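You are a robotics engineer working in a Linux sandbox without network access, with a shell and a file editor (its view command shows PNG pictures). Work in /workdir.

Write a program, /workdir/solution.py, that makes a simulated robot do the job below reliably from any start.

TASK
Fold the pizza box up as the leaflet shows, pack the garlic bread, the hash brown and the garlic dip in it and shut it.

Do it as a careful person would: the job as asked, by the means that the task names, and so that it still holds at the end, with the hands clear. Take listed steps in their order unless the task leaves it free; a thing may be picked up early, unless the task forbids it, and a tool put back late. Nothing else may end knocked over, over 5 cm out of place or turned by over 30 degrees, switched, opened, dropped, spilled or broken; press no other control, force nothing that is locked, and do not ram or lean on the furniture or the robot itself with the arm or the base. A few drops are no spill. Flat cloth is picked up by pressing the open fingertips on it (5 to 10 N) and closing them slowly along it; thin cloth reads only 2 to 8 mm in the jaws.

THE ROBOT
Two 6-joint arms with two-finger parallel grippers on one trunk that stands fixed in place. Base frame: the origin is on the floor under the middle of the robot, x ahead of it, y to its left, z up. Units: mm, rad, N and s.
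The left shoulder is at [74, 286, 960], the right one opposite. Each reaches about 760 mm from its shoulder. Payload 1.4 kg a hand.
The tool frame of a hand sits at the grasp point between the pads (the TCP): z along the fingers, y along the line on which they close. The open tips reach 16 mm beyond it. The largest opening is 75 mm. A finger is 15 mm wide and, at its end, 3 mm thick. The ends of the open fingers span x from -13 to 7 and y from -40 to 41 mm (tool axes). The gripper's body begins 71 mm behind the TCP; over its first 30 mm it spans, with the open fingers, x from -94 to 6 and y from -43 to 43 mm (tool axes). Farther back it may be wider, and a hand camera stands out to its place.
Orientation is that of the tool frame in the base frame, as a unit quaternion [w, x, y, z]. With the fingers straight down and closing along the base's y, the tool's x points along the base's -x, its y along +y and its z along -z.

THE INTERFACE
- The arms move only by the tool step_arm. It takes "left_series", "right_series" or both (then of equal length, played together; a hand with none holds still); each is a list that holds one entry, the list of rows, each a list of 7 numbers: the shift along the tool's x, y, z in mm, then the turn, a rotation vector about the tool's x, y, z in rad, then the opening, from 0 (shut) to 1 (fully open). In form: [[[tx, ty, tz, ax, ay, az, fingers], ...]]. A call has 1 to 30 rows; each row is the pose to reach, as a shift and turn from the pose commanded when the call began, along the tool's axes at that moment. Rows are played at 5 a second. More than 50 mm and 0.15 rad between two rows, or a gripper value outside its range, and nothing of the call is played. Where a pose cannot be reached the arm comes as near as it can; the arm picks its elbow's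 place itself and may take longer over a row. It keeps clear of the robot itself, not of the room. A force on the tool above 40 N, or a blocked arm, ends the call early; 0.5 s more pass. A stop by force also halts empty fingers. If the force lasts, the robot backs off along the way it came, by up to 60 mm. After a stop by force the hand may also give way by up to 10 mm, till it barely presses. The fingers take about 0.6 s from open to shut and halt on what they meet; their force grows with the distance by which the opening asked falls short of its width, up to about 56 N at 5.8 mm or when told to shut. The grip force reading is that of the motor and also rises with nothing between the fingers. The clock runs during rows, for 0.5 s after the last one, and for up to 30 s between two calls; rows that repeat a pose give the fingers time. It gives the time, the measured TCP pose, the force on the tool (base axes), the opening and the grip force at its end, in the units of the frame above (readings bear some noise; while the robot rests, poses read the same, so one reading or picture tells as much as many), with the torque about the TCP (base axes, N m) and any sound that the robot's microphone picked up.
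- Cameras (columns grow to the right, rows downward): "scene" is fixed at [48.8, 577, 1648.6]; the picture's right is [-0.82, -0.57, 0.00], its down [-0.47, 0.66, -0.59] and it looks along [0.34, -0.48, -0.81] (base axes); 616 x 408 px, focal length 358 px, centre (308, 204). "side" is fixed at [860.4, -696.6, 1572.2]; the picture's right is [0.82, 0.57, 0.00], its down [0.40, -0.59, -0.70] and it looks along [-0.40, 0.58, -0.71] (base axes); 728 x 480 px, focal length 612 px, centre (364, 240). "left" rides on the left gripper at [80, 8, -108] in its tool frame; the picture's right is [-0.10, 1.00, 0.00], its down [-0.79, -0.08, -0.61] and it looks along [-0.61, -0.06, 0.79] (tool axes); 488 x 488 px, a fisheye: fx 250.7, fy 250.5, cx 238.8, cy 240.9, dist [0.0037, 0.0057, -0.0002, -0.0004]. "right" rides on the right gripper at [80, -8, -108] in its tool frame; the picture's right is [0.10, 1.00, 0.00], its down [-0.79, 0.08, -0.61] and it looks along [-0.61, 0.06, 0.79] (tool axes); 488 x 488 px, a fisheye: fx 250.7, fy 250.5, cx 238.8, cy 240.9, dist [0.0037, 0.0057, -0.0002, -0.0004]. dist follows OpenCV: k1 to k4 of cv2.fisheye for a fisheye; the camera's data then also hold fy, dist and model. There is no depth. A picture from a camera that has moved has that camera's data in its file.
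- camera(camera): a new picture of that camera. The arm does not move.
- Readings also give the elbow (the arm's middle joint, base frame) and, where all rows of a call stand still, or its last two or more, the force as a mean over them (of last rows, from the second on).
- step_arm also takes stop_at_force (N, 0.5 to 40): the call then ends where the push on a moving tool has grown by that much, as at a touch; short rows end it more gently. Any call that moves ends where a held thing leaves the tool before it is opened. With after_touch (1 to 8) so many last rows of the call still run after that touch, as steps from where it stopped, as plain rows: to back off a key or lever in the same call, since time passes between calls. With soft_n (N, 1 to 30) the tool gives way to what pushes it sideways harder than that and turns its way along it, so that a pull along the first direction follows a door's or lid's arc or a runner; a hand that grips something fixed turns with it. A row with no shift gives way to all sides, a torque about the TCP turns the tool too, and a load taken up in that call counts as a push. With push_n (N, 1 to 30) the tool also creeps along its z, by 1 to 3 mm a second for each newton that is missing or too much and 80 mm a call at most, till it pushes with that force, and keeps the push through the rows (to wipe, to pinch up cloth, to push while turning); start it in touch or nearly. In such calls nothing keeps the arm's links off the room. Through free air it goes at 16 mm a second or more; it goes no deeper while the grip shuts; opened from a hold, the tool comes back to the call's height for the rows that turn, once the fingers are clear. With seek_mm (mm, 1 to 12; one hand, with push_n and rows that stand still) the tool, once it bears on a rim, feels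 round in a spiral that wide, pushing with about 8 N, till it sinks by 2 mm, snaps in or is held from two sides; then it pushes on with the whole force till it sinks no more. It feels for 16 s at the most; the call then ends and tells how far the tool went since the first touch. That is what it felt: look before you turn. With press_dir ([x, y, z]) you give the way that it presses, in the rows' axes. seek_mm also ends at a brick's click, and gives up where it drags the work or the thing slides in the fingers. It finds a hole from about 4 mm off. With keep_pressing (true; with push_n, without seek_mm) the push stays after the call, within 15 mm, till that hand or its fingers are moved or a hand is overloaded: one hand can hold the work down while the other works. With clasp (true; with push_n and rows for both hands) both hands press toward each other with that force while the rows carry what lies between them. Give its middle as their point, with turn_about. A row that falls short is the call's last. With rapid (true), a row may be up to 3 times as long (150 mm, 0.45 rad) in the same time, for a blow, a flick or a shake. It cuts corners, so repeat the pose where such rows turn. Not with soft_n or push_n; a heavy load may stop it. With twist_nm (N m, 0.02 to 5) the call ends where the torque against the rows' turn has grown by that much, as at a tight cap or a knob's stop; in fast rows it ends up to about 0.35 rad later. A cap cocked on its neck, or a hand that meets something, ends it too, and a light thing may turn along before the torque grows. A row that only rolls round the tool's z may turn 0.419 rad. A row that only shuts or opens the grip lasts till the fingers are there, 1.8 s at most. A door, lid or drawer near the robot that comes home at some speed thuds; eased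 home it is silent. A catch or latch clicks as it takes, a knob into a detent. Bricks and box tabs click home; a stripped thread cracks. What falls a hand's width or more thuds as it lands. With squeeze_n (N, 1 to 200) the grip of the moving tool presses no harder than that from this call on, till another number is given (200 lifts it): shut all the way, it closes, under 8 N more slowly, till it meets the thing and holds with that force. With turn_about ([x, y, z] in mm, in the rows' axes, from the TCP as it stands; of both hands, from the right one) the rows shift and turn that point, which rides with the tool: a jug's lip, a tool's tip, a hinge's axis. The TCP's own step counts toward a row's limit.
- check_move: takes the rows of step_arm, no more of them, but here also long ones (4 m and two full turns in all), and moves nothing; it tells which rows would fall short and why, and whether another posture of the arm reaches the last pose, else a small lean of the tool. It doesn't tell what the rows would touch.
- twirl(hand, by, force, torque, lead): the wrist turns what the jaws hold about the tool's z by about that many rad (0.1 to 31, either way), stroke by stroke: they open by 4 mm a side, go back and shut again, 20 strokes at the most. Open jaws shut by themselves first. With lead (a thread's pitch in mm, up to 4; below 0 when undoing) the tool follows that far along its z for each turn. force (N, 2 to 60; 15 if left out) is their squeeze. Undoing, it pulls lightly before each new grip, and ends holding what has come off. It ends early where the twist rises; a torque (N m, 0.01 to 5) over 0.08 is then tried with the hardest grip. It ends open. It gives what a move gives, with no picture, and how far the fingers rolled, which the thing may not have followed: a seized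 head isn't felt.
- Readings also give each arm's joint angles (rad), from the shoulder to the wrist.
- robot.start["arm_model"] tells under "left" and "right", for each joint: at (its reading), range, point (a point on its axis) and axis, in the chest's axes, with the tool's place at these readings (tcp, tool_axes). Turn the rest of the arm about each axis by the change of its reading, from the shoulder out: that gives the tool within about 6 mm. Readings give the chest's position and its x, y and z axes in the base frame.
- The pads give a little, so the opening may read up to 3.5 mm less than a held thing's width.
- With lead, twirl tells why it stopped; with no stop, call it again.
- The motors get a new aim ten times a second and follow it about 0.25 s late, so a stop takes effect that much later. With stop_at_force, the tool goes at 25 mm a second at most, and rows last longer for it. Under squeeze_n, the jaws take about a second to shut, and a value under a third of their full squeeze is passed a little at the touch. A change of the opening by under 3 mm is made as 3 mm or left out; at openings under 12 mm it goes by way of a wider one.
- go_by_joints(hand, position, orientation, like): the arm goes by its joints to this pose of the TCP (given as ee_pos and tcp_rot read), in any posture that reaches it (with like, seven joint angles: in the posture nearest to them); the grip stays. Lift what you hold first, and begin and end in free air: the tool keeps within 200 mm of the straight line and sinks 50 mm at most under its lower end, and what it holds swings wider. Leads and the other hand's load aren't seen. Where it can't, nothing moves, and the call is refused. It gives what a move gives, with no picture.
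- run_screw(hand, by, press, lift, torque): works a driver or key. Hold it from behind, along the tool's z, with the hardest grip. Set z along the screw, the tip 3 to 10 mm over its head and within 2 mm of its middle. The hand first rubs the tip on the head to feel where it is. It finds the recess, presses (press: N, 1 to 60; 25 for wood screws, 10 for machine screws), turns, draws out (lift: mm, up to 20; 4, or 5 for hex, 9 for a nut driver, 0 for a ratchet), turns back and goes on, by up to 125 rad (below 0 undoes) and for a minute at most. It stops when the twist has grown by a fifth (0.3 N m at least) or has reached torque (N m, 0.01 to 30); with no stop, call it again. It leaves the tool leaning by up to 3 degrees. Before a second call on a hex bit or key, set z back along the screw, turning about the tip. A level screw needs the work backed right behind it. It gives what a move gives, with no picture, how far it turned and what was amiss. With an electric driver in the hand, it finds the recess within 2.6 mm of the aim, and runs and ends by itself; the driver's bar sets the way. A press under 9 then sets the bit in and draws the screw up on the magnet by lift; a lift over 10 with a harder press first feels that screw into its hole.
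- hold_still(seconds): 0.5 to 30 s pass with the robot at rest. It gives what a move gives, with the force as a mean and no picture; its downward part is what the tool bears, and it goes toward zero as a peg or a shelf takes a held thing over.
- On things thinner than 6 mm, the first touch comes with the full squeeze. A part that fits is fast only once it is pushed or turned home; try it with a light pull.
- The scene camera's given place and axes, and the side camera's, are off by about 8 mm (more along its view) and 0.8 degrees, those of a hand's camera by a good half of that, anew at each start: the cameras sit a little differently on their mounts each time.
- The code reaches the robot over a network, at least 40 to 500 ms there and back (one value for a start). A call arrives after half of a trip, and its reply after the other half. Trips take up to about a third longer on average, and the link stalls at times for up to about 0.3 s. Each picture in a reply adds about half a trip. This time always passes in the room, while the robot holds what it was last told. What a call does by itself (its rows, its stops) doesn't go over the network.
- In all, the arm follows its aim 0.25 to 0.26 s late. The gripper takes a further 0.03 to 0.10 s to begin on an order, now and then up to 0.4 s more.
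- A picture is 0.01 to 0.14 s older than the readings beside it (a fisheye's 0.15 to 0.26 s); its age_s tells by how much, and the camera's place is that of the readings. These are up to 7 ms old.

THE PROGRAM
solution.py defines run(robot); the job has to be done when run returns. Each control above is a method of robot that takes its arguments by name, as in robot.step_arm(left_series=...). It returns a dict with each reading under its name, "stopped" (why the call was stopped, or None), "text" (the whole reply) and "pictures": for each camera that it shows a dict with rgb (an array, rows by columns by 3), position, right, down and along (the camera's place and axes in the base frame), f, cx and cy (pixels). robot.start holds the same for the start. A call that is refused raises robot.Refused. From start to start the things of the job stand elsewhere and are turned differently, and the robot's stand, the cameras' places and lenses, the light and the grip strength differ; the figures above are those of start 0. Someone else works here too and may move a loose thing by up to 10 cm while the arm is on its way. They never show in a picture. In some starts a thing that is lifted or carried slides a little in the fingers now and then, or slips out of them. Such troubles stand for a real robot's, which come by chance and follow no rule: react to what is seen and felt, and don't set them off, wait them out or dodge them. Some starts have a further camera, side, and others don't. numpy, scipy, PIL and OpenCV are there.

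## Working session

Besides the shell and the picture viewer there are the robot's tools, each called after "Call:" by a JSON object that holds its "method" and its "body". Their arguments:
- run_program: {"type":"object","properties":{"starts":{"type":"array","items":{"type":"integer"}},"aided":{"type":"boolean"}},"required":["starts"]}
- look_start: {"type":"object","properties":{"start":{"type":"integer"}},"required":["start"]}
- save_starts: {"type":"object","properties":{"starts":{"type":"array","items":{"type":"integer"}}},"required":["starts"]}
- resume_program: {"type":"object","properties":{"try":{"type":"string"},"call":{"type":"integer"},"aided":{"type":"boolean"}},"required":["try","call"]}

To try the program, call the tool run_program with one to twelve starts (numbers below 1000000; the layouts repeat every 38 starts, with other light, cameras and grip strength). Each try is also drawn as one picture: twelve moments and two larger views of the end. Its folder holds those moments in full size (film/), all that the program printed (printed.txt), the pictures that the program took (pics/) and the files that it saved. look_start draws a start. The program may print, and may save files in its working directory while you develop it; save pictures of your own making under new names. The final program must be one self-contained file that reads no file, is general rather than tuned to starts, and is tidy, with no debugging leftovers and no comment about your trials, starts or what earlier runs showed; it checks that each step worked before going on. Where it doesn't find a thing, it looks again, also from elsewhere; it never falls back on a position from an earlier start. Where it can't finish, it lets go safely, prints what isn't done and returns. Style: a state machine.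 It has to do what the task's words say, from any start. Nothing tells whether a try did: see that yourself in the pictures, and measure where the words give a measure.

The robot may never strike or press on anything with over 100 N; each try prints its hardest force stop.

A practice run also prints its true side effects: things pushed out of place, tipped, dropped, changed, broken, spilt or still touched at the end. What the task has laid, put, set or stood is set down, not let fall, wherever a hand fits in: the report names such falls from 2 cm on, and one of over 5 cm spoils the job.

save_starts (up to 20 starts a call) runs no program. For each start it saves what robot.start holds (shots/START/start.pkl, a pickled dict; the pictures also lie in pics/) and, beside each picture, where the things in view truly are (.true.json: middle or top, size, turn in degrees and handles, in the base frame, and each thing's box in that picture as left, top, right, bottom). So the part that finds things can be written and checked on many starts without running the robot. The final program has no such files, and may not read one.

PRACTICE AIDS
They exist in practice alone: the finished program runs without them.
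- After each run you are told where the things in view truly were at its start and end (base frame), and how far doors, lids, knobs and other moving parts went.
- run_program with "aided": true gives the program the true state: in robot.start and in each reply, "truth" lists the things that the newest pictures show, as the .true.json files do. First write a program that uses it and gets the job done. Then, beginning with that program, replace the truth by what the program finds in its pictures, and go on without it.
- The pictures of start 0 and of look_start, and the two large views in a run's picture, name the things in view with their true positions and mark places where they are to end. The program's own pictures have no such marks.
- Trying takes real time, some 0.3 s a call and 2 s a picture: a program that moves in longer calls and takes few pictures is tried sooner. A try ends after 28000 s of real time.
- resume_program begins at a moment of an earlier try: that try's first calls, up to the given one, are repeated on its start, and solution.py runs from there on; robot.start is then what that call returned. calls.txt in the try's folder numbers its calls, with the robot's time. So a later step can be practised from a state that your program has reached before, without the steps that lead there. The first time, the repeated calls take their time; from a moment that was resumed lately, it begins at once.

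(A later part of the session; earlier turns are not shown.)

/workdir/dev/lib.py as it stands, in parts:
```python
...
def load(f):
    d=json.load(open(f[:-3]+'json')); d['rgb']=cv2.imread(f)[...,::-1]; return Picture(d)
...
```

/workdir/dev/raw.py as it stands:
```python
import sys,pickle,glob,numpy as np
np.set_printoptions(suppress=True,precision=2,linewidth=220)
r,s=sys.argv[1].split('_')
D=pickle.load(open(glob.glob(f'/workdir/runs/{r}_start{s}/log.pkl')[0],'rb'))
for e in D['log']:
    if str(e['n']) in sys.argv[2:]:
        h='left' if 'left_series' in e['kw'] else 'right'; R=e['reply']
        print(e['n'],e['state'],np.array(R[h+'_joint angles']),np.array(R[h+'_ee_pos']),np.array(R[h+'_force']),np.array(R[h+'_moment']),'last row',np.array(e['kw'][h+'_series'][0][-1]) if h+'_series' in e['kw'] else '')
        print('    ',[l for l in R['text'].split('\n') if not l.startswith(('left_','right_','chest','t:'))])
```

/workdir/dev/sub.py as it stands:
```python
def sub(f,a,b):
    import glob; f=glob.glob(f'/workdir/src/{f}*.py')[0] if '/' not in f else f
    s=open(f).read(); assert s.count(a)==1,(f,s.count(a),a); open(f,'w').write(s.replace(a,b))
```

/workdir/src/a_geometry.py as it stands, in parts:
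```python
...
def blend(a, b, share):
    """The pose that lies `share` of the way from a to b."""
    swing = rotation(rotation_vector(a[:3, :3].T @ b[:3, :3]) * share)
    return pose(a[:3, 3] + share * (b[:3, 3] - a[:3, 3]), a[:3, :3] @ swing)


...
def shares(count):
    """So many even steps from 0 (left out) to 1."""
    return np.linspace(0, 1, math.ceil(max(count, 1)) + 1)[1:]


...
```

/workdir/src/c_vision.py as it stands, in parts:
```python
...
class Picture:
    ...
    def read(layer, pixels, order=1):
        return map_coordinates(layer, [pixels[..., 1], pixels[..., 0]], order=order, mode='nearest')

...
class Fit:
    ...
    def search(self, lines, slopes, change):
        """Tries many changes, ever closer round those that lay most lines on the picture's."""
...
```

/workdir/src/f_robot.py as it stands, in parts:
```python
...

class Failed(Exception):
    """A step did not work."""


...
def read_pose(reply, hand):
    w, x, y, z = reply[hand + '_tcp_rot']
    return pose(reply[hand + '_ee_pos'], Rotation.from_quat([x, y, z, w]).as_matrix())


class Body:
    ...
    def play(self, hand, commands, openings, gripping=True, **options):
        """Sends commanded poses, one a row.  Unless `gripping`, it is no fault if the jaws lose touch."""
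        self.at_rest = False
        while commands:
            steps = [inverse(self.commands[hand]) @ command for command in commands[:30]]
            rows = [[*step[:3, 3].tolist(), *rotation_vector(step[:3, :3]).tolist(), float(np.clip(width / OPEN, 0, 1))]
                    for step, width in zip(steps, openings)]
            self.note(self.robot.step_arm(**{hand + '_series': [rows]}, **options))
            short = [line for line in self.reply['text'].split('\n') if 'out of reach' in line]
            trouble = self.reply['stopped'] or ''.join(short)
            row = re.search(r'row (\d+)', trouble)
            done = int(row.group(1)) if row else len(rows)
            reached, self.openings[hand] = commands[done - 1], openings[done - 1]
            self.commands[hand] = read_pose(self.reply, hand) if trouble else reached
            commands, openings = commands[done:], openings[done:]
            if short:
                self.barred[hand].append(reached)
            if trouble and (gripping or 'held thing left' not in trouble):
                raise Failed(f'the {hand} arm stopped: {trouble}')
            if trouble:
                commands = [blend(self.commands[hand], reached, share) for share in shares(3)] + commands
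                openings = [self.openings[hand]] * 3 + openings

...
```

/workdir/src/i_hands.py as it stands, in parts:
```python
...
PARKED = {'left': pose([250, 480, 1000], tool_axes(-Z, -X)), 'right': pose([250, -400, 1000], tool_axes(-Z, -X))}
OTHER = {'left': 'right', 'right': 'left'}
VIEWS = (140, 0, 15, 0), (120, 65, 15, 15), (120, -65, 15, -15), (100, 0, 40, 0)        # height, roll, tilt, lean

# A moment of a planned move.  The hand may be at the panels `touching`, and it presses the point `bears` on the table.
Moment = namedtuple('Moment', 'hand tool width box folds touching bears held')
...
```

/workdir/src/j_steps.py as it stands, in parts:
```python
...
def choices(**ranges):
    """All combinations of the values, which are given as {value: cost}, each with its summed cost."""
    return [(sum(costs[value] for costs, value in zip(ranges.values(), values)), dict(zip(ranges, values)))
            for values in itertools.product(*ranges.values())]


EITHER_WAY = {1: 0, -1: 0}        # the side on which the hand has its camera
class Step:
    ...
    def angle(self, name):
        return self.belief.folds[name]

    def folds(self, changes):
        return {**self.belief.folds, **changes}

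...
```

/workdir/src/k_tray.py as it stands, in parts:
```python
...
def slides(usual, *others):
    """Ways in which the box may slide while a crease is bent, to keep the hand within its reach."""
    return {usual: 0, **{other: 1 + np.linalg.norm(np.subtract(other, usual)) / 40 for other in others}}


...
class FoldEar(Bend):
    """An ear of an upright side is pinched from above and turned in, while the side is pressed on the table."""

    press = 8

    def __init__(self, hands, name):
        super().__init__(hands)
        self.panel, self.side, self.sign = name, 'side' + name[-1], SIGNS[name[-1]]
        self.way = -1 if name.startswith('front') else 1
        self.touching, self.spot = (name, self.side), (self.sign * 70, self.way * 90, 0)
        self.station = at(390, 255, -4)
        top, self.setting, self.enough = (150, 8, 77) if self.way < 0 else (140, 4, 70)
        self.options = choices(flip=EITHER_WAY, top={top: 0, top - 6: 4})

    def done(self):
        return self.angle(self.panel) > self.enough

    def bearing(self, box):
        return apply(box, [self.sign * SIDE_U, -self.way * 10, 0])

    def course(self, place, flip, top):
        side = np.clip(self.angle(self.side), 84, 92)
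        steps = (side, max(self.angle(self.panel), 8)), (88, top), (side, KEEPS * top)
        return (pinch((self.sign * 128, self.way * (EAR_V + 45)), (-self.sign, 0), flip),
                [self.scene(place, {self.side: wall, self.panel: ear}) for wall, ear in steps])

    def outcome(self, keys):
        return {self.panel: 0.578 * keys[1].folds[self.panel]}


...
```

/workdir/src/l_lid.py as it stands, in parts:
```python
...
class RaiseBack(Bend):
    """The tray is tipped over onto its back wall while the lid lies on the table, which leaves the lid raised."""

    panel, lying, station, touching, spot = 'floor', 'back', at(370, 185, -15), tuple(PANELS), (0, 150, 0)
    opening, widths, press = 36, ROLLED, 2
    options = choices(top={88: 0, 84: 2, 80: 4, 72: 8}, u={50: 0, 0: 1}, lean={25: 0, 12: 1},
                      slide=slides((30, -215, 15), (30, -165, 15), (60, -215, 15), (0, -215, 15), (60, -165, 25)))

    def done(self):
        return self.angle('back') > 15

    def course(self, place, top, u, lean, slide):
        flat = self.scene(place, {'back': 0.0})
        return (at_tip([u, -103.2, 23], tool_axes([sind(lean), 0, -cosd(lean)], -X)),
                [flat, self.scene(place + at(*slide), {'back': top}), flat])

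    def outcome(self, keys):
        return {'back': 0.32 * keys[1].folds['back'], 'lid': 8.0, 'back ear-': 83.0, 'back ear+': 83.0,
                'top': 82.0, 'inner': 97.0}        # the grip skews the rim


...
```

```bash
cd /workdir && dev/lg 076_437 "fold the flap" | cut -c1-200 | sed 's/s-=89 s+=89 fe-=90 fe+=90//'; dev/lg 076_406 "fold the near side" "fold the far front ear" | cut -c1-200
```

```text
== fold the flap #1 @264 t=675
   plan FoldFlap 50 0 -1 20 0  m8
   look @267 left ok 0.42 75 wide [ 0.9 -2.3 -0.3]
   width flap 2.1 [0.6 1.  0.7] off [-0.2 -0.8  1.3]  be-=81 be+=81 front=89 top=92 inner=87 back=20 lid=13 flap=18 w-=92 w+=91 box 365 144 -15 0
   width flap 2.0 [0.7 0.7 1.7] off [-1.8  0.7  0. ]  be-=81 be+=81 front=89 top=92 inner=87 back=20 lid=14 flap=130 w-=92 w+=91 box 368 144 -15 0
   ->  be-=81 be+=81 front=89 top=92 inner=87 back=20 lid=13 flap=76 w-=92 w+=91 box 368 144 -15 0
== set the box ready #1 @273 t=705
   plan Align -1 24  m10
   ->  be-=81 be+=81 front=89 top=92 inner=87 back=20 lid=13 flap=76 w-=92 w+=91 box 368 144 -15 0
== pack the garlic bread #1 @273 t=705
   plan Pack 0 22 0 0 90 (42, 5)  m10
   width garlic bread 44.5 [-2.  -0.1 -0.2] off [1.  0.8 1.3]  be-=81 be+=81 front=89 top=92 inner=87 back=20 lid=13 flap=76 w-=92 w+=91 box 368 144 -15 0
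   width garlic bread 40.4 [0.5 0.4 0. ] off [1.5 0.6 0.8]  be-=81 be+=81 front=89 top=92 inner=87 back=20 lid=13 flap=76 w-=92 w+=91 box 368 144 -15 0
   ->  be-=81 be+=81 front=89 top=92 inner=87 back=20 lid=13 flap=76 w-=92 w+=91 box 368 144 -15 0
== pack the hash brown #1 @284 t=730
   plan Pack 0 30 0 0 90 (-42, 47)  m10
   width hash brown 46.2 [ 0.8 -0.5  1.2] off [ 0.9 -1.2  0.2]  be-=81 be+=81 front=89 top=92 inner=87 back=20 lid=13 flap=76 w-=92 w+=91 box 368 144 -15 0
   width hash brown 47.0 [-1.5 -2.3 -0.6] off [ 4.  -0.3  1.3]  be-=81 be+=81 front=89 top=92 inner=87 back=20 lid=13 flap=76 w-=92 w+=91 box 368 144 -15 0
   look @291 right ok 0.51 57 wide [-0.9 -1.3  0.1]
   ->  be-=81 be+=81 front=89 top=92 inner=87 back=20 lid=13 flap=76 w-=92 w+=91 box 368 144 -15 0
== pack the garlic dip #1 @294 t=754
   plan Pack 0 30 0 0 110 (-42, -40)  m10
   width garlic dip 51.8 [1.4 0.1 1.1] off [-1.  -1.1  1.1]  be-=81 be+=81 front=89 top=92 inner=87 back=20 lid=13 flap=76 w-=92 w+=91 box 368 144 -15 0
   width garlic dip 51.8 [-1.7 -0.9 -0.4] off [2.  0.9 0.5]  be-=81 be+=81 front=89 top=92 inner=87 back=20 lid=13 flap=76 w-=92 w+=91 box 368 144 -15 0
   ->  be-=81 be+=81 front=89 top=92 inner=87 back=20 lid=13 flap=76 w-=92 w+=91 box 368 144 -15 0
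== shut the lid #1 @304 t=778
   plan Shut -1 24  m10
   width rim 13.4 [0.7 0.4 0.3] off [-1.1  0.2  0.4]  be-=81 be+=81 front=89 top=92 inner=87 back=20 lid=13 flap=76 w-=92 w+=91 box 368 145 -15 0
   look @318 scene ok 0.73 233 [1.9 1.5 0.1] be+ 89/84 lid 39/34 flap 64/76
   ->  be-=84 be+=84 front=89 top=90 inner=89 back=33 lid=34 flap=76 w-=92 w+=91 box 367 134 -15 0
== fold the flap #2 @318 t=811
   plan FoldFlap 90 0 -1 20 16 at [465. 175. -39.   0.] m10 109s
   plan Slide 0 1 0 0  m10
   look @321 left ok 0.57 94 [-1.8 -3.4  0.2] be+ 89/84 flap 64/76
   width front wall 9.1 [0.8 0.  2.2] off [2.6 2.2 4.9]  be-=84 be+=84 front=90 top=90 inner=90 back=33 lid=34 flap=76 w-=92 w+=91 box 367 134 -15 0
   plan FoldFlap 70 0 -1 20 16  m10
   look @328 left ok 0.51 108 wide [-1.2 -2.6  0.2] flap 65/76
   width flap 2.1 [ 1.1 -0.3  0.5] off [-2.1  2.1  1.2]  be-=83 be+=83 front=89 top=89 inner=90 back=28 lid=38 flap=67 w-=92 w+=91 box 464 171 -39 0
   width flap 2.0 [ 0.8 -0.7  0.6] off [-2.1  1.3 -0.1]  be-=80 be+=80 front=89 top=89 inner=90 back=18 lid=32 flap=134 w-=92 w+=91 box 460 173 -39 0
   look @334 left ok 0.61 124 [-0.6 -1.7 -0.1] be- 86/80 be+ 88/80
   ->  be-=80 be+=80 front=89 top=89 inner=90 back=20 lid=31 flap=78 w-=92 w+=91 box 462 171 -39 0
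== shut the lid #2 @334 t=881
   plan Shut -1 24 at [365. 145. -15.   0.] m10
   plan Slide 0 1 0 0  m10
   look @337 left ok 0.64 112 [-1.5 -1.3  0.2] be- 86/80 be+ 87/80
   width front wall 9.0 [ 0.3  0.4 -0.6] off [3.9 1.6 4.1]  be-=80 be+=80 front=90 top=89 inner=91 back=20 lid=31 flap=78 w-=92 w+=91 box 461 171 -39 0
   look @341 left ok 0.65 119 [-1.4 -2.7 -0.2] be- 85/80 be+ 87/80
   plan Shut -1 24  m10
   width rim 0.0 [-0.3 -0.7  0.6] off [ 0.3  8.2 -6.1]  be-=80 be+=80 front=89 top=88 inner=91 back=20 lid=30 flap=78 w-=92 w+=91 box 373 161 -16 0
   ->  be-=80 be+=80 front=89 top=88 inner=91 back=20 lid=29 flap=78 w-=92 w+=91 box 373 161 -16 0
== shut the lid #3 @350 t=918
   plan Shut -1 24  m10
   width rim 0.0 [0.4 1.5 0. ] off [-1.  10.4 -5.6]  be-=80 be+=80 front=89 top=88 inner=91 back=20 lid=29 flap=78 w-=92 w+=91 box 376 173 -16 0
   look @358 scene ok 0.76 225 [-0.6 -4.3 -0.4] be- 86/80 be+ 87/80
   ->  be-=80 be+=80 front=89 top=88 inner=91 back=20 lid=28 flap=78 w-=92 w+=91 box 376 173 -16 0
== shut the lid #4 @358 t=936
   plan Shut -1 24  m10
   width rim 0.0 [1.2 0.5 0.3] off [-0.8  9.7 -5.5]  be-=80 be+=80 front=89 top=88 inner=91 back=20 lid=28 flap=78 w-=92 w+=91 box 379 184 -17 0
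   look @366 scene ok 0.73 217 [-0.7 -4.   0.3] be- 85/80 be+ 87/80
   ->  be-=80 be+=80 front=89 top=88 inner=91 back=20 lid=28 flap=78 w-=92 w+=91 box 379 184 -17 0
== shut the lid #5 @366 t=955
   plan Shut -1 24  m10
   look @369 right ok 0.61 141 [ 0.1 -2.5  0.4] be- 85/80 be+ 87/80 top 93/88
   width rim 0.0 [-0.6 -0.5  0.4] off [-0.1  9.4 -6.4]  be-=80 be+=80 front=89 top=88 inner=91 back=20 lid=28 flap=78 w-=92 w+=91 box 381 195 -17 0
   ->  be-=80 be+=80 front=89 top=88 inner=91 back=20 lid=27 flap=78 w-=92 w+=91 box 381 195 -17 0
== shut the lid #6 @374 t=974
END t=974  be-=80 be+=80 front=89 top=88 inner=91 back=20 lid=27 flap=78 w-=92 w+=91 box 381 195 -17 0 [42.6 -2.6 13. ] [-41.5  36.5  12. ] [-41.  -47.1  17. ]
== fold the near side #1 @99 t=256
   plan FoldSide 1 32 132 (-85, 0)  m10
   width side- 2.0 [0.5 0.4 0.6] off [ 0.1  9.2 -0.8] s-=60 s+=88 fe-=18 fe+=-10 be+=-16 box 448 337 -1 1
   FAIL the left arm stopped: stopped in row 7 (left hand): the held thing left the tool; the commanded pose is now the measured one | s-=36 s+=88 fe-=18 fe+=-10 be+=-16 box 438 334 -1 0
   -> s-=36 s+=88 fe-=18 fe+=-10 be+=-16 box 438 334 -1 0
== fold the near side #2 @110 t=285
   plan FoldSide 1 32 132 (-85, 0)  m10
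   width side- 2.2 [ 1.7 -0.4  0.5] off [ 1.3  5.9 -1. ] s-=65 s+=88 fe-=18 fe+=-10 be+=-16 box 439 335 -1 4
   width side- 2.0 [ 1.3 -0.1  0.2] off [-0.7  5.6 -0.8] s-=128 s+=88 fe-=5 fe+=-10 be+=-16 front=-3 box 365 330 -1 2
   -> s-=75 s+=88 fe-=13 fe+=-10 be+=-16 box 411 287 -5 0
```

View /workdir/runs/076_start437/film.png

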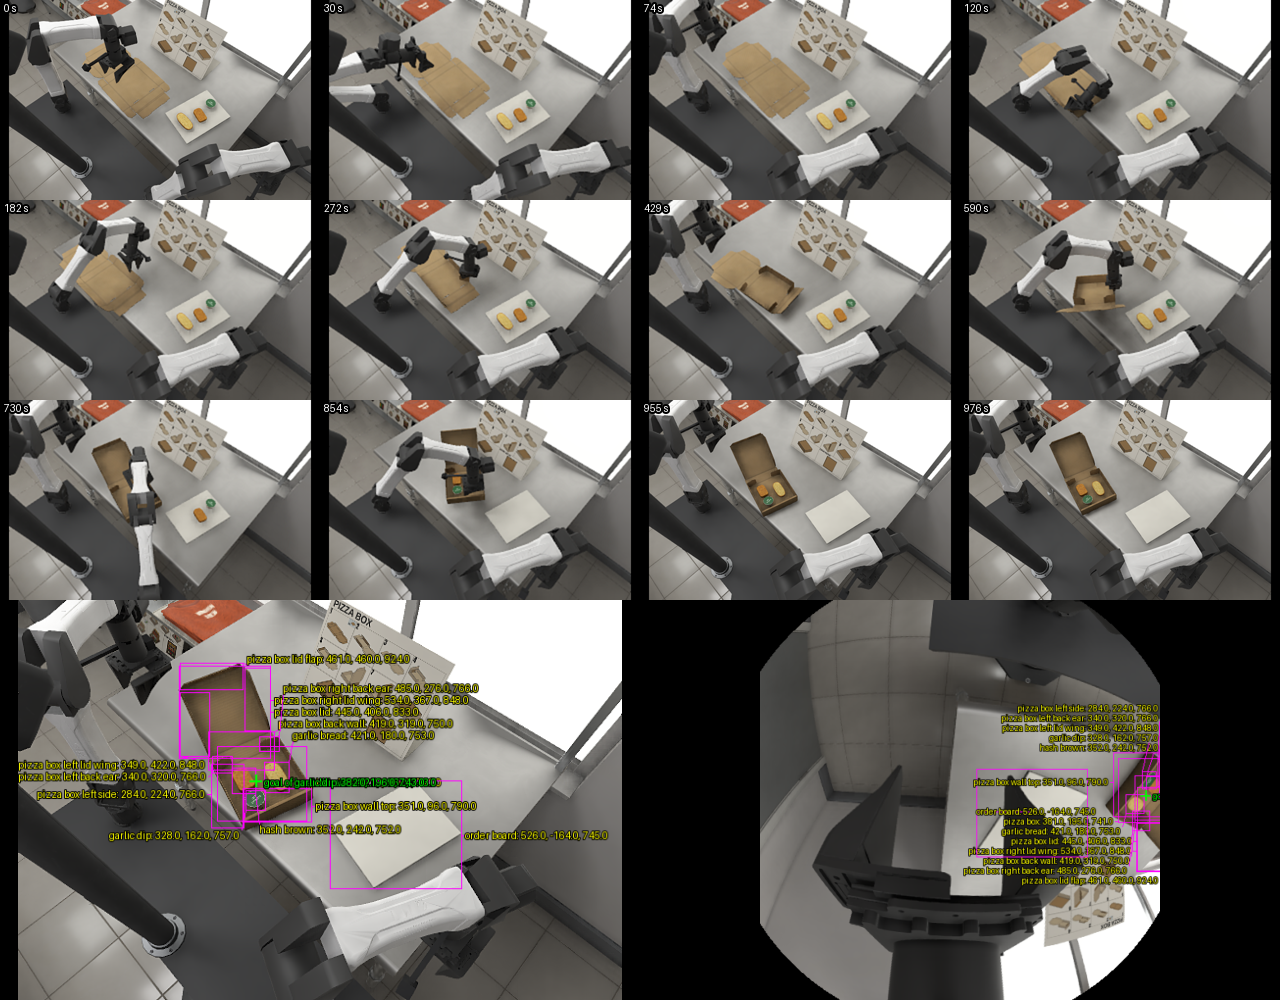

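```bash
cd /workdir && python3 dev/calls.py 076_437 305 318 back,lid,w-,w+,be- | cut -c1-170; python3 dev/calls.py 076_437 341 350 back,lid | cut -c1-170;  python3 dev/raw.py 076_437 308 311 345 346 | cut -c1-330; python3 dev/tip.py 076_437 342 347 | cut -c1-200
```

```text
305 t783 step_arm  right 17 [ 248. -395. 1000.] w74.8 [ 0.8 -0.4  0.4] be-=81 back=20 lid=13 w-=92 w+=91 box 368 144 741 -15.0 0 
306 t786 step_arm  right 12 [338.  11. 843.] w35.8 [-0.1  0.1  0.2] be-=81 back=20 lid=13 w-=92 w+=91 box 368 144 741 -15.0 0 
307 t787 hold_still  be-=81 back=20 lid=13 w-=92 w+=91 box 368 144 741 -15.0 0 
308 t0 camera right be-=81 back=20 lid=13 w-=92 w+=91 box 368 144 741 -15.0 0 
309 t791 step_arm  right 7 [346.  39. 791.] w13.4 [0.7 0.4 0.3] be-=81 back=20 lid=13 w-=92 w+=91 box 368 145 741 -15.0 0 
310 t792 step_arm  right 3 [347.  37. 789.] w13.4 [-0.5 -1.4  9.5] be-=81 back=20 lid=13 w-=92 w+=91 box 368 145 741 -15.0 0 
311 t795 step_arm  left 9 [420. 500. 858.] w0.0 [0.9 0.4 0.1] be-=81 back=20 lid=13 w-=92 w+=91 box 368 145 741 -15.0 0 
312 t799 step_arm  left 26 [343. 191. 947.] w0.0 [-0.1  4.1  3.5] be-=81 back=20 lid=63 w-=92 w+=91 box 369 137 743 -15.0 1 STOP
313 t802 step_arm  right 10 [341.   5. 850.] w43.1 [ 1.3  0.7 -1.1] be-=81 back=20 lid=61 w-=92 w+=91 box 368 134 741 -15.0 0 
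314 t805 step_arm  left 10 [333. 236. 983.] w30.0 [-1.1  0.3 -0.8] be-=81 back=20 lid=51 w-=92 w+=91 box 367 133 741 -15.0 0 
315 t807 step_arm  left 8 [ 251.  486. 1001.] w74.5 [ 0.1 -0.4 -0.2] be-=84 back=20 lid=51 w-=92 w+=91 box 367 134 741 -15.0 0 
316 t810 step_arm  right 12 [ 250. -398.  993.] w75.0 [1.7 0.  0.8] be-=84 back=33 lid=34 w-=92 w+=91 box 367 134 741 -15.0 0 
317 t811 hold_still  be-=84 back=33 lid=34 w-=92 w+=91 box 367 134 741 -15.0 0 
318 t0 camera scene be-=84 back=33 lid=34 w-=92 w+=91 box 367 134 741 -15.0 0 
341 t0 camera left back=20 lid=31 box 370 148 741 -16.0 0 
342 t901 step_arm  left 17 [ 251.  486. 1001.] w75.0 [-0.4 -1.1 -0.7] back=20 lid=30 box 370 148 741 -16.0 0 
343 t904 step_arm  right 12 [338.  13. 851.] w36.0 [ 0.  -0.1 -0.6] back=20 lid=30 box 370 148 741 -16.0 0 
344 t906 hold_still  back=20 lid=30 box 370 148 741 -16.0 0 
345 t0 camera right back=20 lid=30 box 370 148 741 -16.0 0 
346 t911 step_arm  right 8 [347.  47. 801.] w0.0 [-0.3 -0.7  0.6] back=20 lid=30 box 373 161 741 -16.0 0 
347 t914 step_arm  right 10 [342.  18. 859.] w30.0 [0.6 0.2 0.3] back=20 lid=29 box 373 161 741 -16.0 0 
348 t917 step_arm  right 13 [ 250. -398.  993.] w74.6 [-0.2 -0.8  0.5] back=20 lid=29 box 373 161 741 -16.0 0 
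349 t918 hold_still  back=20 lid=29 box 373 161 741 -16.0 0 
350 t0 camera scene back=20 lid=29 box 373 161 741 -16.0 0 
342 left [-208.1  288.3  245.1] unloaded [-208.1  289.   245.2] z [-0.01, 0.01, -1.0] w75.0 [-0.1 -1.2 -0.7]
343 right [   1.9 -129.2  101.5] unloaded [   1.9 -128.9  101.7] z [-0.01, 0.53, -0.85] w36.0 [ 0.  -0.1 -0.6]
344 left [-208.2  288.9  245.3] unloaded [-208.1  289.2  245.3] z [-0.01, 0.01, -1.0] w75.0 [-0.1 -0.6  0.1] right [   1.6 -128.8  101.8] unloaded [   1.9 -128.9  101.7] z [-0.01, 0.53, -0.85] w36.0 [
346 right [   0.5 -110.6   50.6] unloaded [   0.7 -110.4   50.6] z [-0.02, 0.53, -0.85] w0.0 [-0.1 -0.8  0.6]
347 right [   3.6 -139.3  109.6] unloaded [   3.3 -139.5  109.5] z [-0.02, 0.56, -0.83] w30.0 [0.5 0.4 0.3]Traceback (most recent call last):
  File "/workdir/dev/raw.py", line 8, in <module>
    print(e['n'],e['state'],np.array(R[h+'_joint angles']),np.array(R[h+'_ee_pos']),np.array(R[h+'_force']),np.array(R[h+'_moment']),'last row',np.array(e['kw'][h+'_series'][0][-1]) if h+'_series' in e['kw'] else '')
                                     ~^^^^^^^^^^^^^^^^^^^
KeyError: 'right_joint angles'
```

```bash
cd /workdir && cat > dev/sync.py <<'E'
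"""after each stop: does the other hand's reading change, and its later parked reading?"""
exec(open('/workdir/dev/lib.py').read())
for f in sorted(glob.glob('/workdir/runs/07[2346]_start*/log.pkl')):
    L=pickle.load(open(f,'rb'))['log']; last=None
    for i,e in enumerate(L):
        R=e['reply']
        if e['name']=='camera': continue
        if e['name']=='step_arm' and (R.get('stopped') or 'out of reach' in R['text']):
            h='left' if 'left_series' in e['kw'] else 'right'; o=OTHER[h]
            def parked(es): return [np.array(x['reply'][o+'_ee_pos']) for x in es if o+'_series' in x['kw'] and np.linalg.norm(np.array(x['reply'][o+'_ee_pos'])-PARKED[o][:3,3])<40]
            a,b=parked(L[:i]),parked(L[i:])
            print(f[14:26],e['n'],e['state'][:18],h,(R.get('stopped') or 'reach')[-95:-60],'| other F',np.array(last[o+'_force']),np.array(R[o+'_force']),'park',(b[0]-a[-1]) if a and b else None)
        last=R
E
python3 dev/sync.py | cut -c1-190 | awk 'NR<=45'; python3 dev/raw.py 076_437 312 | cut -c1-400
```

```text
072_start176 204 roll the front wal right imit at 40 N (the readings are from | other F [ 0.1 -0.2 -0.2] [-0.1 -0.7  2.6] park [-0.1  4.1 -0.3]
072_start207 67 start the near sid left  in row 5 (left hand): the held thi | other F [-0.4 -0.1  1.1] [-0.4 -0.2 -0.2] park None
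073_start245 212 roll the front wal right in row 4 (right hand): the held thi | other F [-1.3 -0.9  5. ] [ 0.1 -1.1  0.9] park [-1.  -0.6 -1.9]
073_start245 293 pack the garlic br right in row 9 (right hand): the held thi | other F [-0.8 -0.2  0.5] [-0.2 -0.3  0.2] park [ 0.8  0.3 -0.5]
073_start320 205 roll the front wal right in row 7 (right hand): the held thi | other F [ 0.6 -0.7  6.2] [-0.7 -1.6  1.2] park [ 0.2 -1.7 -8.5]
073_start332 290 pack the garlic br right in row 7 (right hand): the held thi | other F [ 0.4  0.3 -0.7] [-0.1 -0.6  0.2] park [0.7 1.1 0.3]
073_start341 62 start the near sid left imit at 40 N (the readings are from | other F [ 0.5 -0.5 -0.3] [ 1.  -1.   0.2] park [-4.4  3.2 -0.4]
074_start380 62 start the near sid left imit at 40 N (the readings are from | other F [0.2 0.1 0.2] [-0.6 -0.1 -0.1] park None
074_start380 91 start the near sid left imit at 40 N (the readings are from | other F [-0.4 -0.3  0.2] [-0.2 -0.1  0.3] park None
074_start406 61 start the near sid left in row 11 (left hand): the held thi | other F [0.1 0.2 0.3] [1.  0.  0.4] park [0.7 3.3 0.7]
074_start406 310 pack the hash brow right in row 7 (right hand): the held thi | other F [-0.2 -0.9 -0.5] [1.  0.4 0.2] park [ 0.   0.8 -0.2]
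074_start412 264 put the box down right  | other F [ 0.4  0.4 -0.5] [ 0.1 -0.7  0. ] park None
074_start412 266 put the box down right  | other F [ 0.3  0.1 -0.1] [ 0.6  0.8 -0.3] park None
074_start412 268 put the box down right  | other F [-0.4  0.8 -0.9] [-1.1  0.7  0.3] park None
074_start412 269 put the box down left  | other F [1.1 0.9 0.9] [ 0.9  1.7 -0.3] park None
076_start406 106 fold the near side left  in row 7 (left hand): the held thi | other F [ 0.5  0.7 -0.4] [-0.6 -0.1 -0.6] park [-0.7  1.8  1.3]
076_start437 312 shut the lid left imit at 46 N (the readings are from | other F [0.  0.3 8. ] [ 1.5 -2.9  5.2] park [ 1.7 -2.9 -7.3]
076_start449 284 pack the hash brow right n row 16 (right hand): the held thi | other F [-1.1 -0.4  0. ] [-0.4 -0.4 -1. ] park [ 2.  -1.4  0.5]
312 shut the lid [-0.04  0.09  0.    2.05  0.79  0.74 -0.1 ] [342.8 190.8 947.4] [-0.1  4.1  3.5] [-0.07  0.05 -0.03] last row [  48.48 -308.21  159.01    0.15    0.01   -0.06    0.  ]
     ["left joints allow a turn about the tool's z of: [1.92, -2.269]", 'stops so far: 1, the hardest at 46 N', 'stopped in row 15 (left hand): the force on the tool passed its limit at 46 N (the readings are from after the stop); the commanded pose is now the measured one']
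```

```bash
cd /workdir && for f in runs/07[346]_start*/log.txt; do python3 - $f <<'E'
import sys,re
out=[];st=''
for l in open(sys.argv[1]):
    if l.startswith('=='): st=l[3:].split(' #')[0]
    g=lambda k:(re.search(r' %s=(-?\d+)'%re.escape(k),l) or [0,'0'])[1]
    if st=='raise the back wall' and 'plan RaiseBack' in l and ' at ' not in l: out.append(l.strip()[15:])
    if st in('raise the back wall',) and (l.startswith('   ->') or 'width floor' in l): out.append('%s/%s b%s l%s'%(g('be-'),g('be+'),g('back'),g('lid')))
    if st in('put the box down','fold the flap') and l.startswith('   ->'): out.append('%s/%s b%s l%s'%(g('be-'),g('be+'),g('back'),g('lid')))
print(sys.argv[1][5:17],' | '.join(out[:6]))
E
done; cat src/b_*.py | sed -n 1,75p
```

```text
073_start214 88 50 25 (30, -215, 15)  m10 | 80/79 b0 l0 | 89/89 b86 l8 | 83/83 b29 l8 | 83/82 b27 l8 | 83/82 b26 l9
073_start245 88 50 25 (30, -215, 15)  m9 | 80/78 b0 l0 | 89/89 b78 l13 | 82/82 b26 l13 | 81/81 b24 l10 | 80/81 b23 l9
073_start305 88 50 25 (30, -215, 15)  m10 | 80/79 b0 l0 | 89/89 b88 l6 | 83/83 b30 l6 | 84/82 b28 l7 | 83/82 b27 l8
073_start310 88 50 25 (30, -215, 15)  m10 | 80/79 b0 l0 | 89/89 b86 l8 | 83/83 b29 l8 | 83/82 b27 l9 | 82/82 b25 l10
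073_start320 88 50 25 (30, -215, 15)  m10 | 80/79 b0 l0 | 88/88 b75 l12 | 82/82 b24 l12 | 80/80 b21 l12 | 80/80 b21 l10
073_start327 88 50 25 (30, -215, 15)  m10 | 80/78 b0 l0 | 89/89 b86 l8 | 83/83 b28 l8 | 84/82 b27 l8 | 83/82 b25 l10
073_start332 88 50 25 (30, -215, 15)  m10 | 79/79 b0 l0 | 89/89 b85 l8 | 83/83 b28 l8 | 84/82 b27 l9 | 83/82 b26 l10
073_start333 88 50 25 (30, -215, 15)  m10 | 79/79 b0 l0 | 89/89 b84 l8 | 83/83 b28 l8 | 83/82 b26 l9 | 82/82 b25 l10
073_start334 88 50 25 (0, -215, 15)  m10 | 80/79 b0 l0 | 89/89 b84 l8 | 83/83 b28 l8 | 83/82 b27 l7 | 82/82 b26 l9
073_start338 88 50 25 (30, -215, 15)  m9 | 80/80 b0 l0 | 89/89 b85 l7 | 83/83 b29 l7 | 84/83 b29 l6 | 83/83 b27 l8
073_start341 88 50 25 (30, -215, 15)  m10 | 79/78 b0 l0 | 89/89 b86 l9 | 83/83 b28 l9 | 82/82 b28 l9 | 82/82 b26 l11
073_start346 88 50 25 (30, -215, 15)  m9 | 80/79 b0 l0 | 89/89 b86 l8 | 83/83 b29 l8 | 84/82 b27 l8 | 83/82 b26 l10
074_start380 
074_start382 88 50 25 (30, -215, 15)  m10 | 80/78 b0 l0 | 89/89 b86 l9 | 83/83 b29 l9 | 83/82 b27 l8 | 83/82 b25 l10
074_start385 88 50 25 (30, -215, 15)  m10 | 80/78 b0 l0 | 89/89 b82 l8 | 83/83 b28 l8 | 82/82 b26 l8 | 82/82 b25 l9
074_start388 88 50 25 (30, -215, 15)  m10 | 80/79 b0 l0 | 89/89 b88 l6 | 83/83 b30 l6 | 84/83 b28 l6 | 84/82 b28 l8
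074_start391 88 50 25 (30, -215, 15)  m10 | 79/78 b0 l0 | 89/89 b82 l10 | 82/82 b26 l10 | 82/81 b24 l10 | 82/80 b22 l11
074_start392 88 50 25 (30, -215, 15)  m10 | 80/78 b0 l0 | 89/89 b84 l9 | 83/83 b28 l9 | 83/82 b26 l8 | 83/82 b25 l10
074_start394 88 50 25 (30, -215, 15)  m10 | 80/78 b0 l0 | 89/89 b84 l8 | 83/83 b28 l8 | 82/82 b26 l9 | 81/81 b24 l10
074_start400 88 50 25 (30, -215, 15)  m10 | 80/77 b0 l0 | 89/89 b86 l10 | 83/83 b28 l10 | 83/82 b25 l10 | 82/81 b24 l11
074_start401 88 50 25 (30, -215, 15)  m10 | 80/77 b0 l0 | 89/89 b86 l10 | 83/82 b28 l10 | 82/81 b24 l12 | 82/81 b24 l11
074_start406 88 50 25 (30, -215, 15)  m10 | 79/76 b0 l0 | 89/89 b84 l12 | 82/82 b27 l11 | 83/82 b25 l11 | 82/81 b24 l13
074_start412 88 50 25 (60, -215, 15)  m10 | 80/79 b0 l0 | 89/89 b86 l8 | 83/83 b30 l8
074_start413 88 50 25 (30, -215, 15)  m10 | 79/78 b0 l0 | 89/89 b84 l8 | 83/83 b28 l8 | 82/82 b25 l8 | 82/81 b24 l10
076_start341 88 50 25 (30, -215, 15)  m10 | 80/79 b0 l0 | 89/89 b88 l8 | 83/83 b30 l8 | 83/83 b28 l6 | 83/83 b26 l9
076_start380 88 50 25 (30, -215, 15)  m10 | 79/78 b0 l0 | 89/89 b85 l8 | 83/83 b28 l8 | 83/83 b27 l7 | 83/83 b26 l9
076_start406 88 50 25 (30, -215, 15)  m10 | 80/79 b0 l0 | 89/89 b82 l9 | 83/82 b27 l9 | 82/82 b25 l9 | 82/82 b24 l10
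076_start412 88 50 25 (60, -215, 15)  m10 | 80/78 b0 l0 | 89/89 b86 l10 | 83/82 b28 l10 | 83/83 b26 l8 | 82/82 b24 l11
076_start425 88 50 25 (30, -215, 15)  m10 | 80/79 b0 l0 | 89/89 b85 l8 | 83/83 b28 l8 | 83/83 b28 l7 | 82/82 b26 l9
076_start428 88 50 25 (30, -215, 15)  m10 | 79/79 b0 l0 | 89/89 b84 l8 | 83/83 b28 l8 | 83/83 b28 l7 | 82/82 b26 l10
076_start431 88 50 25 (30, -215, 15)  m10 | 80/79 b0 l0 | 89/89 b85 l7 | 83/83 b29 l7 | 83/83 b28 l6 | 83/83 b26 l8
076_start436 88 50 25 (30, -215, 15)  m10 | 80/78 b0 l0 | 89/89 b84 l9 | 83/83 b28 l9 | 83/83 b26 l8 | 82/82 b25 l10
076_start437 88 50 25 (30, -215, 15)  m10 | 79/75 b0 l0 | 80/89 b86 l12 | 81/81 b24 l12 | 81/81 b22 l11 | 81/81 b20 l13
076_start443 88 50 25 (30, -215, 15)  m10 | 80/79 b0 l0 | 89/89 b85 l8 | 83/83 b29 l8 | 83/83 b28 l7 | 82/82 b26 l10
076_start445 88 50 25 (30, -215, 15)  m10 | 79/79 b0 l0 | 89/89 b87 l8 | 83/83 b29 l8 | 83/83 b26 l8 | 83/83 b25 l9
076_start449 88 50 25 (30, -215, 15)  m10 | 79/79 b0 l0 | 89/89 b87 l8 | 83/83 b29 l8 | 84/84 b29 l7 | 83/83 b26 l9


# --------------------------------------------------------------------------
# The box.  Its frame has the origin under the middle of the floor, u across
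# the blank, v toward the lid and z up.  "-" and "+" name the sign of u.
# --------------------------------------------------------------------------

CARD = 3.0
SIDE_U, SIDE_EDGE_U, EAR_V = 101.5, 149.7, 103.2
FRONT_V, TOP_V, INNER_V, INNER_EDGE_V = -106.5, -154.5, -161.2, -207.0
BACK_V, LID_V, FLAP_V, FLAP_EDGE_V = 106.9, 154.7, 358.2, 398.5
WING_U, WING_EDGE_U = 97.2, 137.5
WALL = SIDE_EDGE_U - SIDE_U
SIGNS = {'-': -1, '+': 1}


class Panel:
    """One stiff piece of the blank: its parent, the crease to it, and its cut edges."""

    def __init__(self, parent, crease, cuts):
        self.parent = parent
        self.cuts = [np.array(cut, float) for cut in cuts]
        corners = np.vstack(self.cuts + ([crease] if crease else [])).astype(np.float32)
        self.hull = cv2.convexHull(corners)[:, 0].astype(float)
        self.middle = self.hull.mean(0)
        along = np.roll(self.hull, -1, 0) - self.hull
        self.normals = unit(np.column_stack([along[:, 1], -along[:, 0]]))
        self.offsets = (self.normals * self.hull).sum(1)
        self.crease = None
        if crease:
            self.crease = np.array([[*end, CARD / 2] for end in crease])
            self.axis = unit(self.crease[1] - self.crease[0])
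            if np.cross(self.axis, np.r_[self.middle, 0] - self.crease[0])[2] < 0:
                self.axis = -self.axis


def mirrored(points, sign):
    return [(sign * u, v) for u, v in points]


def both(points):
    return [mirrored(points, -1), mirrored(points, 1)]


def across(half, v):
    return [(-half, v), (half, v)]


def blank_panels():
    corners = [(SIDE_U, FRONT_V), (SIDE_U, -EAR_V)], [(SIDE_U, EAR_V), (SIDE_U, BACK_V)]
    tab = [(98.5, INNER_V), (96, INNER_EDGE_V), (74, INNER_EDGE_V), (72.5, -210.2),
           (40.5, -210.2), (39, INNER_EDGE_V), (0, INNER_EDGE_V)]
    panels = {
        'floor': Panel(None, None, both(corners[0]) + both(corners[1])),
        'front': Panel('floor', across(SIDE_U, FRONT_V), both([(103, FRONT_V), (103, TOP_V)])),
        'top': Panel('front', across(98.5, TOP_V), both([(98.5, TOP_V), (98.5, INNER_V)])),
        'inner': Panel('top', across(98.5, INNER_V), both(tab)),
        'back': Panel('floor', across(SIDE_U, BACK_V), both([(103, BACK_V), (103, LID_V)])),
        'lid': Panel('back', across(WING_U, LID_V),
                     both([(WING_U, LID_V), (WING_U, 161)]) + both([(WING_U, 352), (WING_U, FLAP_V)])),
        'flap': Panel('lid', across(93, FLAP_V), both([(93, FLAP_V), (81.5, FLAP_EDGE_V), (0, FLAP_EDGE_V)])),
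    }
    wing = [(WING_U, 161), (108, 165), (118, 173), (127, 185), (WING_EDGE_U, 205),
            (WING_EDGE_U, 337), (WING_U, 352)]
    for end, sign in SIGNS.items():
        panels['side' + end] = Panel('floor', mirrored([(SIDE_U, -EAR_V), (SIDE_U, EAR_V)], sign),
                                     [mirrored([(SIDE_EDGE_U, -EAR_V), (SIDE_EDGE_U, EAR_V)], sign)])
        for name, way, tip in (('front ear', -1, 162.7), ('back ear', 1, 158.3)):
            ear = [(105, way * EAR_V), (105, way * tip), (138.5, way * tip),
                   (148, way * (tip - 17)), (148, way * EAR_V)]
            panels[name + end] = Panel('side' + end, mirrored([ear[0], ear[-1]], sign), [mirrored(ear, sign)])
        panels['wing' + end] = Panel('lid', mirrored([wing[0], wing[-1]], sign), [mirrored(wing, sign)])
    return panels
```

```bash
cd /workdir && dev/lg 076_437 "fold the far back ear" "raise the front wall" | cut -c1-170; grep -h "plan FoldEar" runs/07[346]_*/log.txt | grep -v " at " | awk '{print $3,$4,$5}' | sort | uniq -c | sort -rn | head -20
```

```text
== fold the far back ear #1 @122 t=305
   plan FoldEar -1 140  m10
   width back ear+ 2.1 [1.5 0.1 0.2] off [-0.3  0.9 -0.1] s-=78 s+=88 fe-=88 fe+=86 be+=6 box 415 283 -4 0
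   width back ear+ 2.4 [0.6 1.9 6.6] off [-2.4  4.2  2. ] s-=78 s+=89 fe-=88 fe+=86 be+=131 box 417 272 0 0
   -> s-=78 s+=88 fe-=88 fe+=86 be+=76 box 417 272 0 0
== fold the near back ear #1 @131 t=329
   plan FoldEar -1 140  m10
   width back ear- 2.0 [-0.8 -0.2  0.3] off [1.1 0.1 0.3] s-=84 s+=88 fe-=88 fe+=86 be-=8 be+=76 box 416 271 0 0
   width back ear- 2.5 [0.9 1.8 4.1] off [-2.7  5.2  2. ] s-=91 s+=88 fe-=88 fe+=86 be-=138 be+=76 box 415 271 -2 0
   -> s-=79 s+=88 fe-=88 fe+=86 be-=80 be+=76 box 415 270 -2 0
     67 -1 140 m10
     65 1 150 m10
      2 1 150 m8
      1 1 150 m9
      1 1 150 m7
      1 1 150 m5
      1 -1 140 m9
      1 -1 140 m7
      1 -1 140 m6
```

```bash
cd /workdir && python3 - <<'E'
exec(open('dev/sub.py').read())
sub('f_','''            reached, self.openings[hand] = commands[done - 1], openings[done - 1]
            self.commands[hand] = read_pose(self.reply, hand) if trouble else reached
            commands, openings = commands[done:], openings[done:]
            if short:
                self.barred[hand].append(reached)
            if trouble and (gripping or 'held thing left' not in trouble):
                raise Failed(f'the {hand} arm stopped: {trouble}')
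            if trouble:
                commands''','''            reached, self.openings[hand], kept = commands[done - 1], openings[done - 1], self.commands[other]
            self.commands[hand] = read_pose(self.reply, hand) if trouble else reached
            commands, openings = commands[done:], openings[done:]
            if self.reply['stopped']:        # the other arm then stays where it is, too
                self.commands[other] = read_pose(self.reply, other)
            if short:
                self.barred[hand].append(reached)
            if trouble and (gripping or 'held thing left' not in trouble):
                raise Failed(f'the {hand} arm stopped: {trouble}')
            if trouble:
                self.play(other, [blend(self.commands[other], kept, k) for k in shares(3)], [self.openings[other]] * 3)
                commands''')
sub('f_','''        self.at_rest = False
        while commands:''','''        self.at_rest, other = False, OTHER[hand]
        while commands:''')
sub('i_','''OTHER = {'left': 'right', 'right': 'left'}
''','')
sub('f_','''class Failed(Exception):''','''OTHER = {'left': 'right', 'right': 'left'}


class Failed(Exception):''')
sub('k_','''        top, self.setting, self.enough = (150, 8, 77) if self.way < 0 else (140, 4, 70)
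        self.options = choices(flip=EITHER_WAY, top={top: 0, top - 6: 4})

    def done(self):
        return self.angle(self.panel) > self.enough
''','''
    def done(self):
        return self.angle(self.panel) > 77
''')
sub('k_','''    press = 8

    def __init__(self, hands, name):''','''    press, setting = 8, 8
    options = choices(flip=EITHER_WAY, top={150: 0, 144: 4})

    def __init__(self, hands, name):''')
sub('l_','''    options = choices(top={88: 0, 84: 2, 80: 4, 72: 8}, u={50: 0, 0: 1}, lean={25: 0, 12: 1},
                      slide=slides((30, -215, 15), (30, -165, 15), (60, -215, 15), (0, -215, 15), (60, -165, 25)))
''','''    options = choices(top={63: 0, 58: 4}, u={50: 0, 0: 1}, lean={25: 0, 12: 1},
                      slide=slides((25, -150, 12), (25, -100, 12), (55, -150, 12), (0, -150, 12), (55, -100, 20)))
''')
sub('l_','''{'back': 0.32 * keys[1].folds['back'], 'lid': 8.0, 'back ear-': 83.0, 'back ear+': 83.0,
                'top': 82.0, 'inner': 97.0}        # the grip skews the rim''','''{'back': 0.52 * keys[1].folds['back'], 'lid': 4.0, 'top': 82.0, 'inner': 97.0}        # the rim is skewed''')
E
grep -n "^import\|^from\|^HANDS" src/*.py; python3 dev/dry.py -v 19 | grep -E "back|OK|NONE" | cut -c1-200; dev/mk 076_start437 122
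```

```text
src/a_geometry.py:1:import contextlib
src/a_geometry.py:2:import copy
src/a_geometry.py:3:import itertools
src/a_geometry.py:4:import math
src/a_geometry.py:5:import re
src/a_geometry.py:6:from collections import Counter, namedtuple
src/a_geometry.py:7:from functools import partial
src/a_geometry.py:9:import cv2
src/a_geometry.py:10:import numpy as np
src/a_geometry.py:11:from scipy.linalg import block_diag
src/a_geometry.py:12:from scipy.ndimage import gaussian_filter, map_coordinates, maximum_filter1d, uniform_filter1d
src/a_geometry.py:13:from scipy.optimize import least_squares
src/a_geometry.py:14:from scipy.spatial import ConvexHull, cKDTree
src/a_geometry.py:15:from scipy.spatial.transform import Rotation
src/a_geometry.py:18:HANDS = ('left', 'right')
  fold the far back ear | FoldEar -1 150  m10 0.0s 
  fold the near back ear | FoldEar -1 150  m10 0.1s 
  raise the back wall | RaiseBack 63 50 25 (25, -150, 12)  m10 0.0s 
  shut the lid | Shut -1 24  m10 0.0s OK
```

Call:
{"method": "resume_program", "body": {"try": "076_start437", "call": 122, "aided": true}}

```text
start 437: the program ran to its end; ended at 833 s after 194 calls; force stops 0; side effects: none; picture: runs/077_start437/film.png
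truly, at the start (base frame, mm): pizza box middle [425.0, 228.0, 741.0], turned -4.0 degrees; garlic bread middle [444.0, -143.0, 760.0], turned 80.0 degrees; pizza box inside top [425.0, 229.0, 743.0], turned -4.0 degrees; hash brown middle [529.0, -175.0, 759.0], turned 70.0 degrees; garlic dip middle [614.0, -175.0, 764.0], turned 88.0 degrees; pizza box left side middle [299.0, 237.0, 741.0], turned to 0.0 degrees (shut 90.0, open 0.0); pizza box left front ear middle [290.0, 105.0, 742.0], turned to 0.0 degrees (shut 90.0, open 0.0); pizza box front wall middle [415.0, 97.0, 741.0], turned to 0.0 degrees (shut 90.0, open 0.0); pizza box wall top middle [413.0, 70.0, 741.0], turned to 0.0 degrees (shut 90.0, open 0.0); pizza box inner wall middle [411.0, 43.0, 741.0], turned to 0.0 degrees (shut 90.0, open 0.0); pizza box left back ear middle [309.0, 367.0, 742.0], turned to 0.0 degrees (shut 90.0, open 0.0); pizza box back wall middle [434.0, 358.0, 741.0], turned to 0.0 degrees (shut 90.0, open 0.0); pizza box right side middle [550.0, 218.0, 742.0], turned to 0.0 degrees (shut 90.0, open 0.0); pizza box right front ear middle [540.0, 86.0, 742.0], turned to -0.0 degrees (shut 90.0, open 0.0); pizza box left lid wing middle [328.0, 495.0, 741.0], turned to 0.0 degrees (shut 90.0, open 0.0); pizza box right back ear middle [559.0, 348.0, 742.0], turned to 0.0 degrees (shut 90.0, open 0.0)
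truly, at the end (base frame, mm): pizza box middle [387.0, 115.0, 741.0], turned -8.0 degrees; garlic bread middle [430.0, 115.0, 753.0], turned 82.0 degrees; pizza box inside top [387.0, 117.0, 743.0], turned -8.0 degrees; hash brown middle [351.0, 164.0, 752.0], turned 83.0 degrees; garlic dip middle [341.0, 81.0, 757.0], turned -170.0 degrees; pizza box left back ear middle [327.0, 228.0, 765.0], turned to 89.4 degrees (shut 90.0, open 0.0); pizza box back wall middle [401.0, 222.0, 766.0], turned to 87.5 degrees (shut 90.0, open 0.0); pizza box left lid wing middle [292.0, 133.0, 767.0], turned to 91.7 degrees (shut 90.0, open 0.0); pizza box left side middle [286.0, 129.0, 766.0], turned to 90.0 degrees (shut 90.0, open 0.0); pizza box right back ear middle [475.0, 208.0, 766.0], turned to 89.4 degrees (shut 90.0, open 0.0); pizza box lid middle [388.0, 122.0, 786.0], turned to 94.3 degrees (shut 90.0, open 0.0); order board middle [526.0, -164.0, 745.0], turned 76.0 degrees
truly, parts that move: pizza box left side turns from 90 (shut) to 0 (open) degrees: 0 at the start, -0.1 to 133.8 on the way, 90 at the end; pizza box left front ear turns from 90 (shut) to 0 (open) degrees: 0 at the start, 0 to 148.9 on the way, 89.6 at the end; pizza box front wall turns from 90 (shut) to 0 (open) degrees: 0 at the start, -1 to 90.5 on the way, 89.4 at the end; pizza box wall top turns from 90 (shut) to 0 (open) degrees: 0 at the start, 0 to 97.1 on the way, 92.8 at the end; pizza box inner wall turns from 90 (shut) to 0 (open) degrees: 0 at the start, 0 to 110.3 on the way, 86.4 at the end; pizza box left back ear turns from 90 (shut) to 0 (open) degrees: 0 at the start, 0 to 148.4 on the way, 89.4 at the end; pizza box back wall turns from 90 (shut) to 0 (open) degrees: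 0 at the start, -0.5 to 89.2 on the way, 87.5 at the end; pizza box right side turns from 90 (shut) to 0 (open) degrees: 0 at the start, -0.2 to 149.5 on the way, 89.5 at the end
The box is folded, packed and shut.
```

```bash
cd /workdir; dev/lg 077_437 | cut -c1-200 | sed 's/s-=89 s+=89 fe-=90 fe+=90//; s/s-=90 s+=89 fe-=90 fe+=90//' | grep -v "^   look\|width garlic\|width hash" | awk '/raise the front wall/{skip=1} /press the tabs/{skip=0} !skip'
```

```text
(no output)
```

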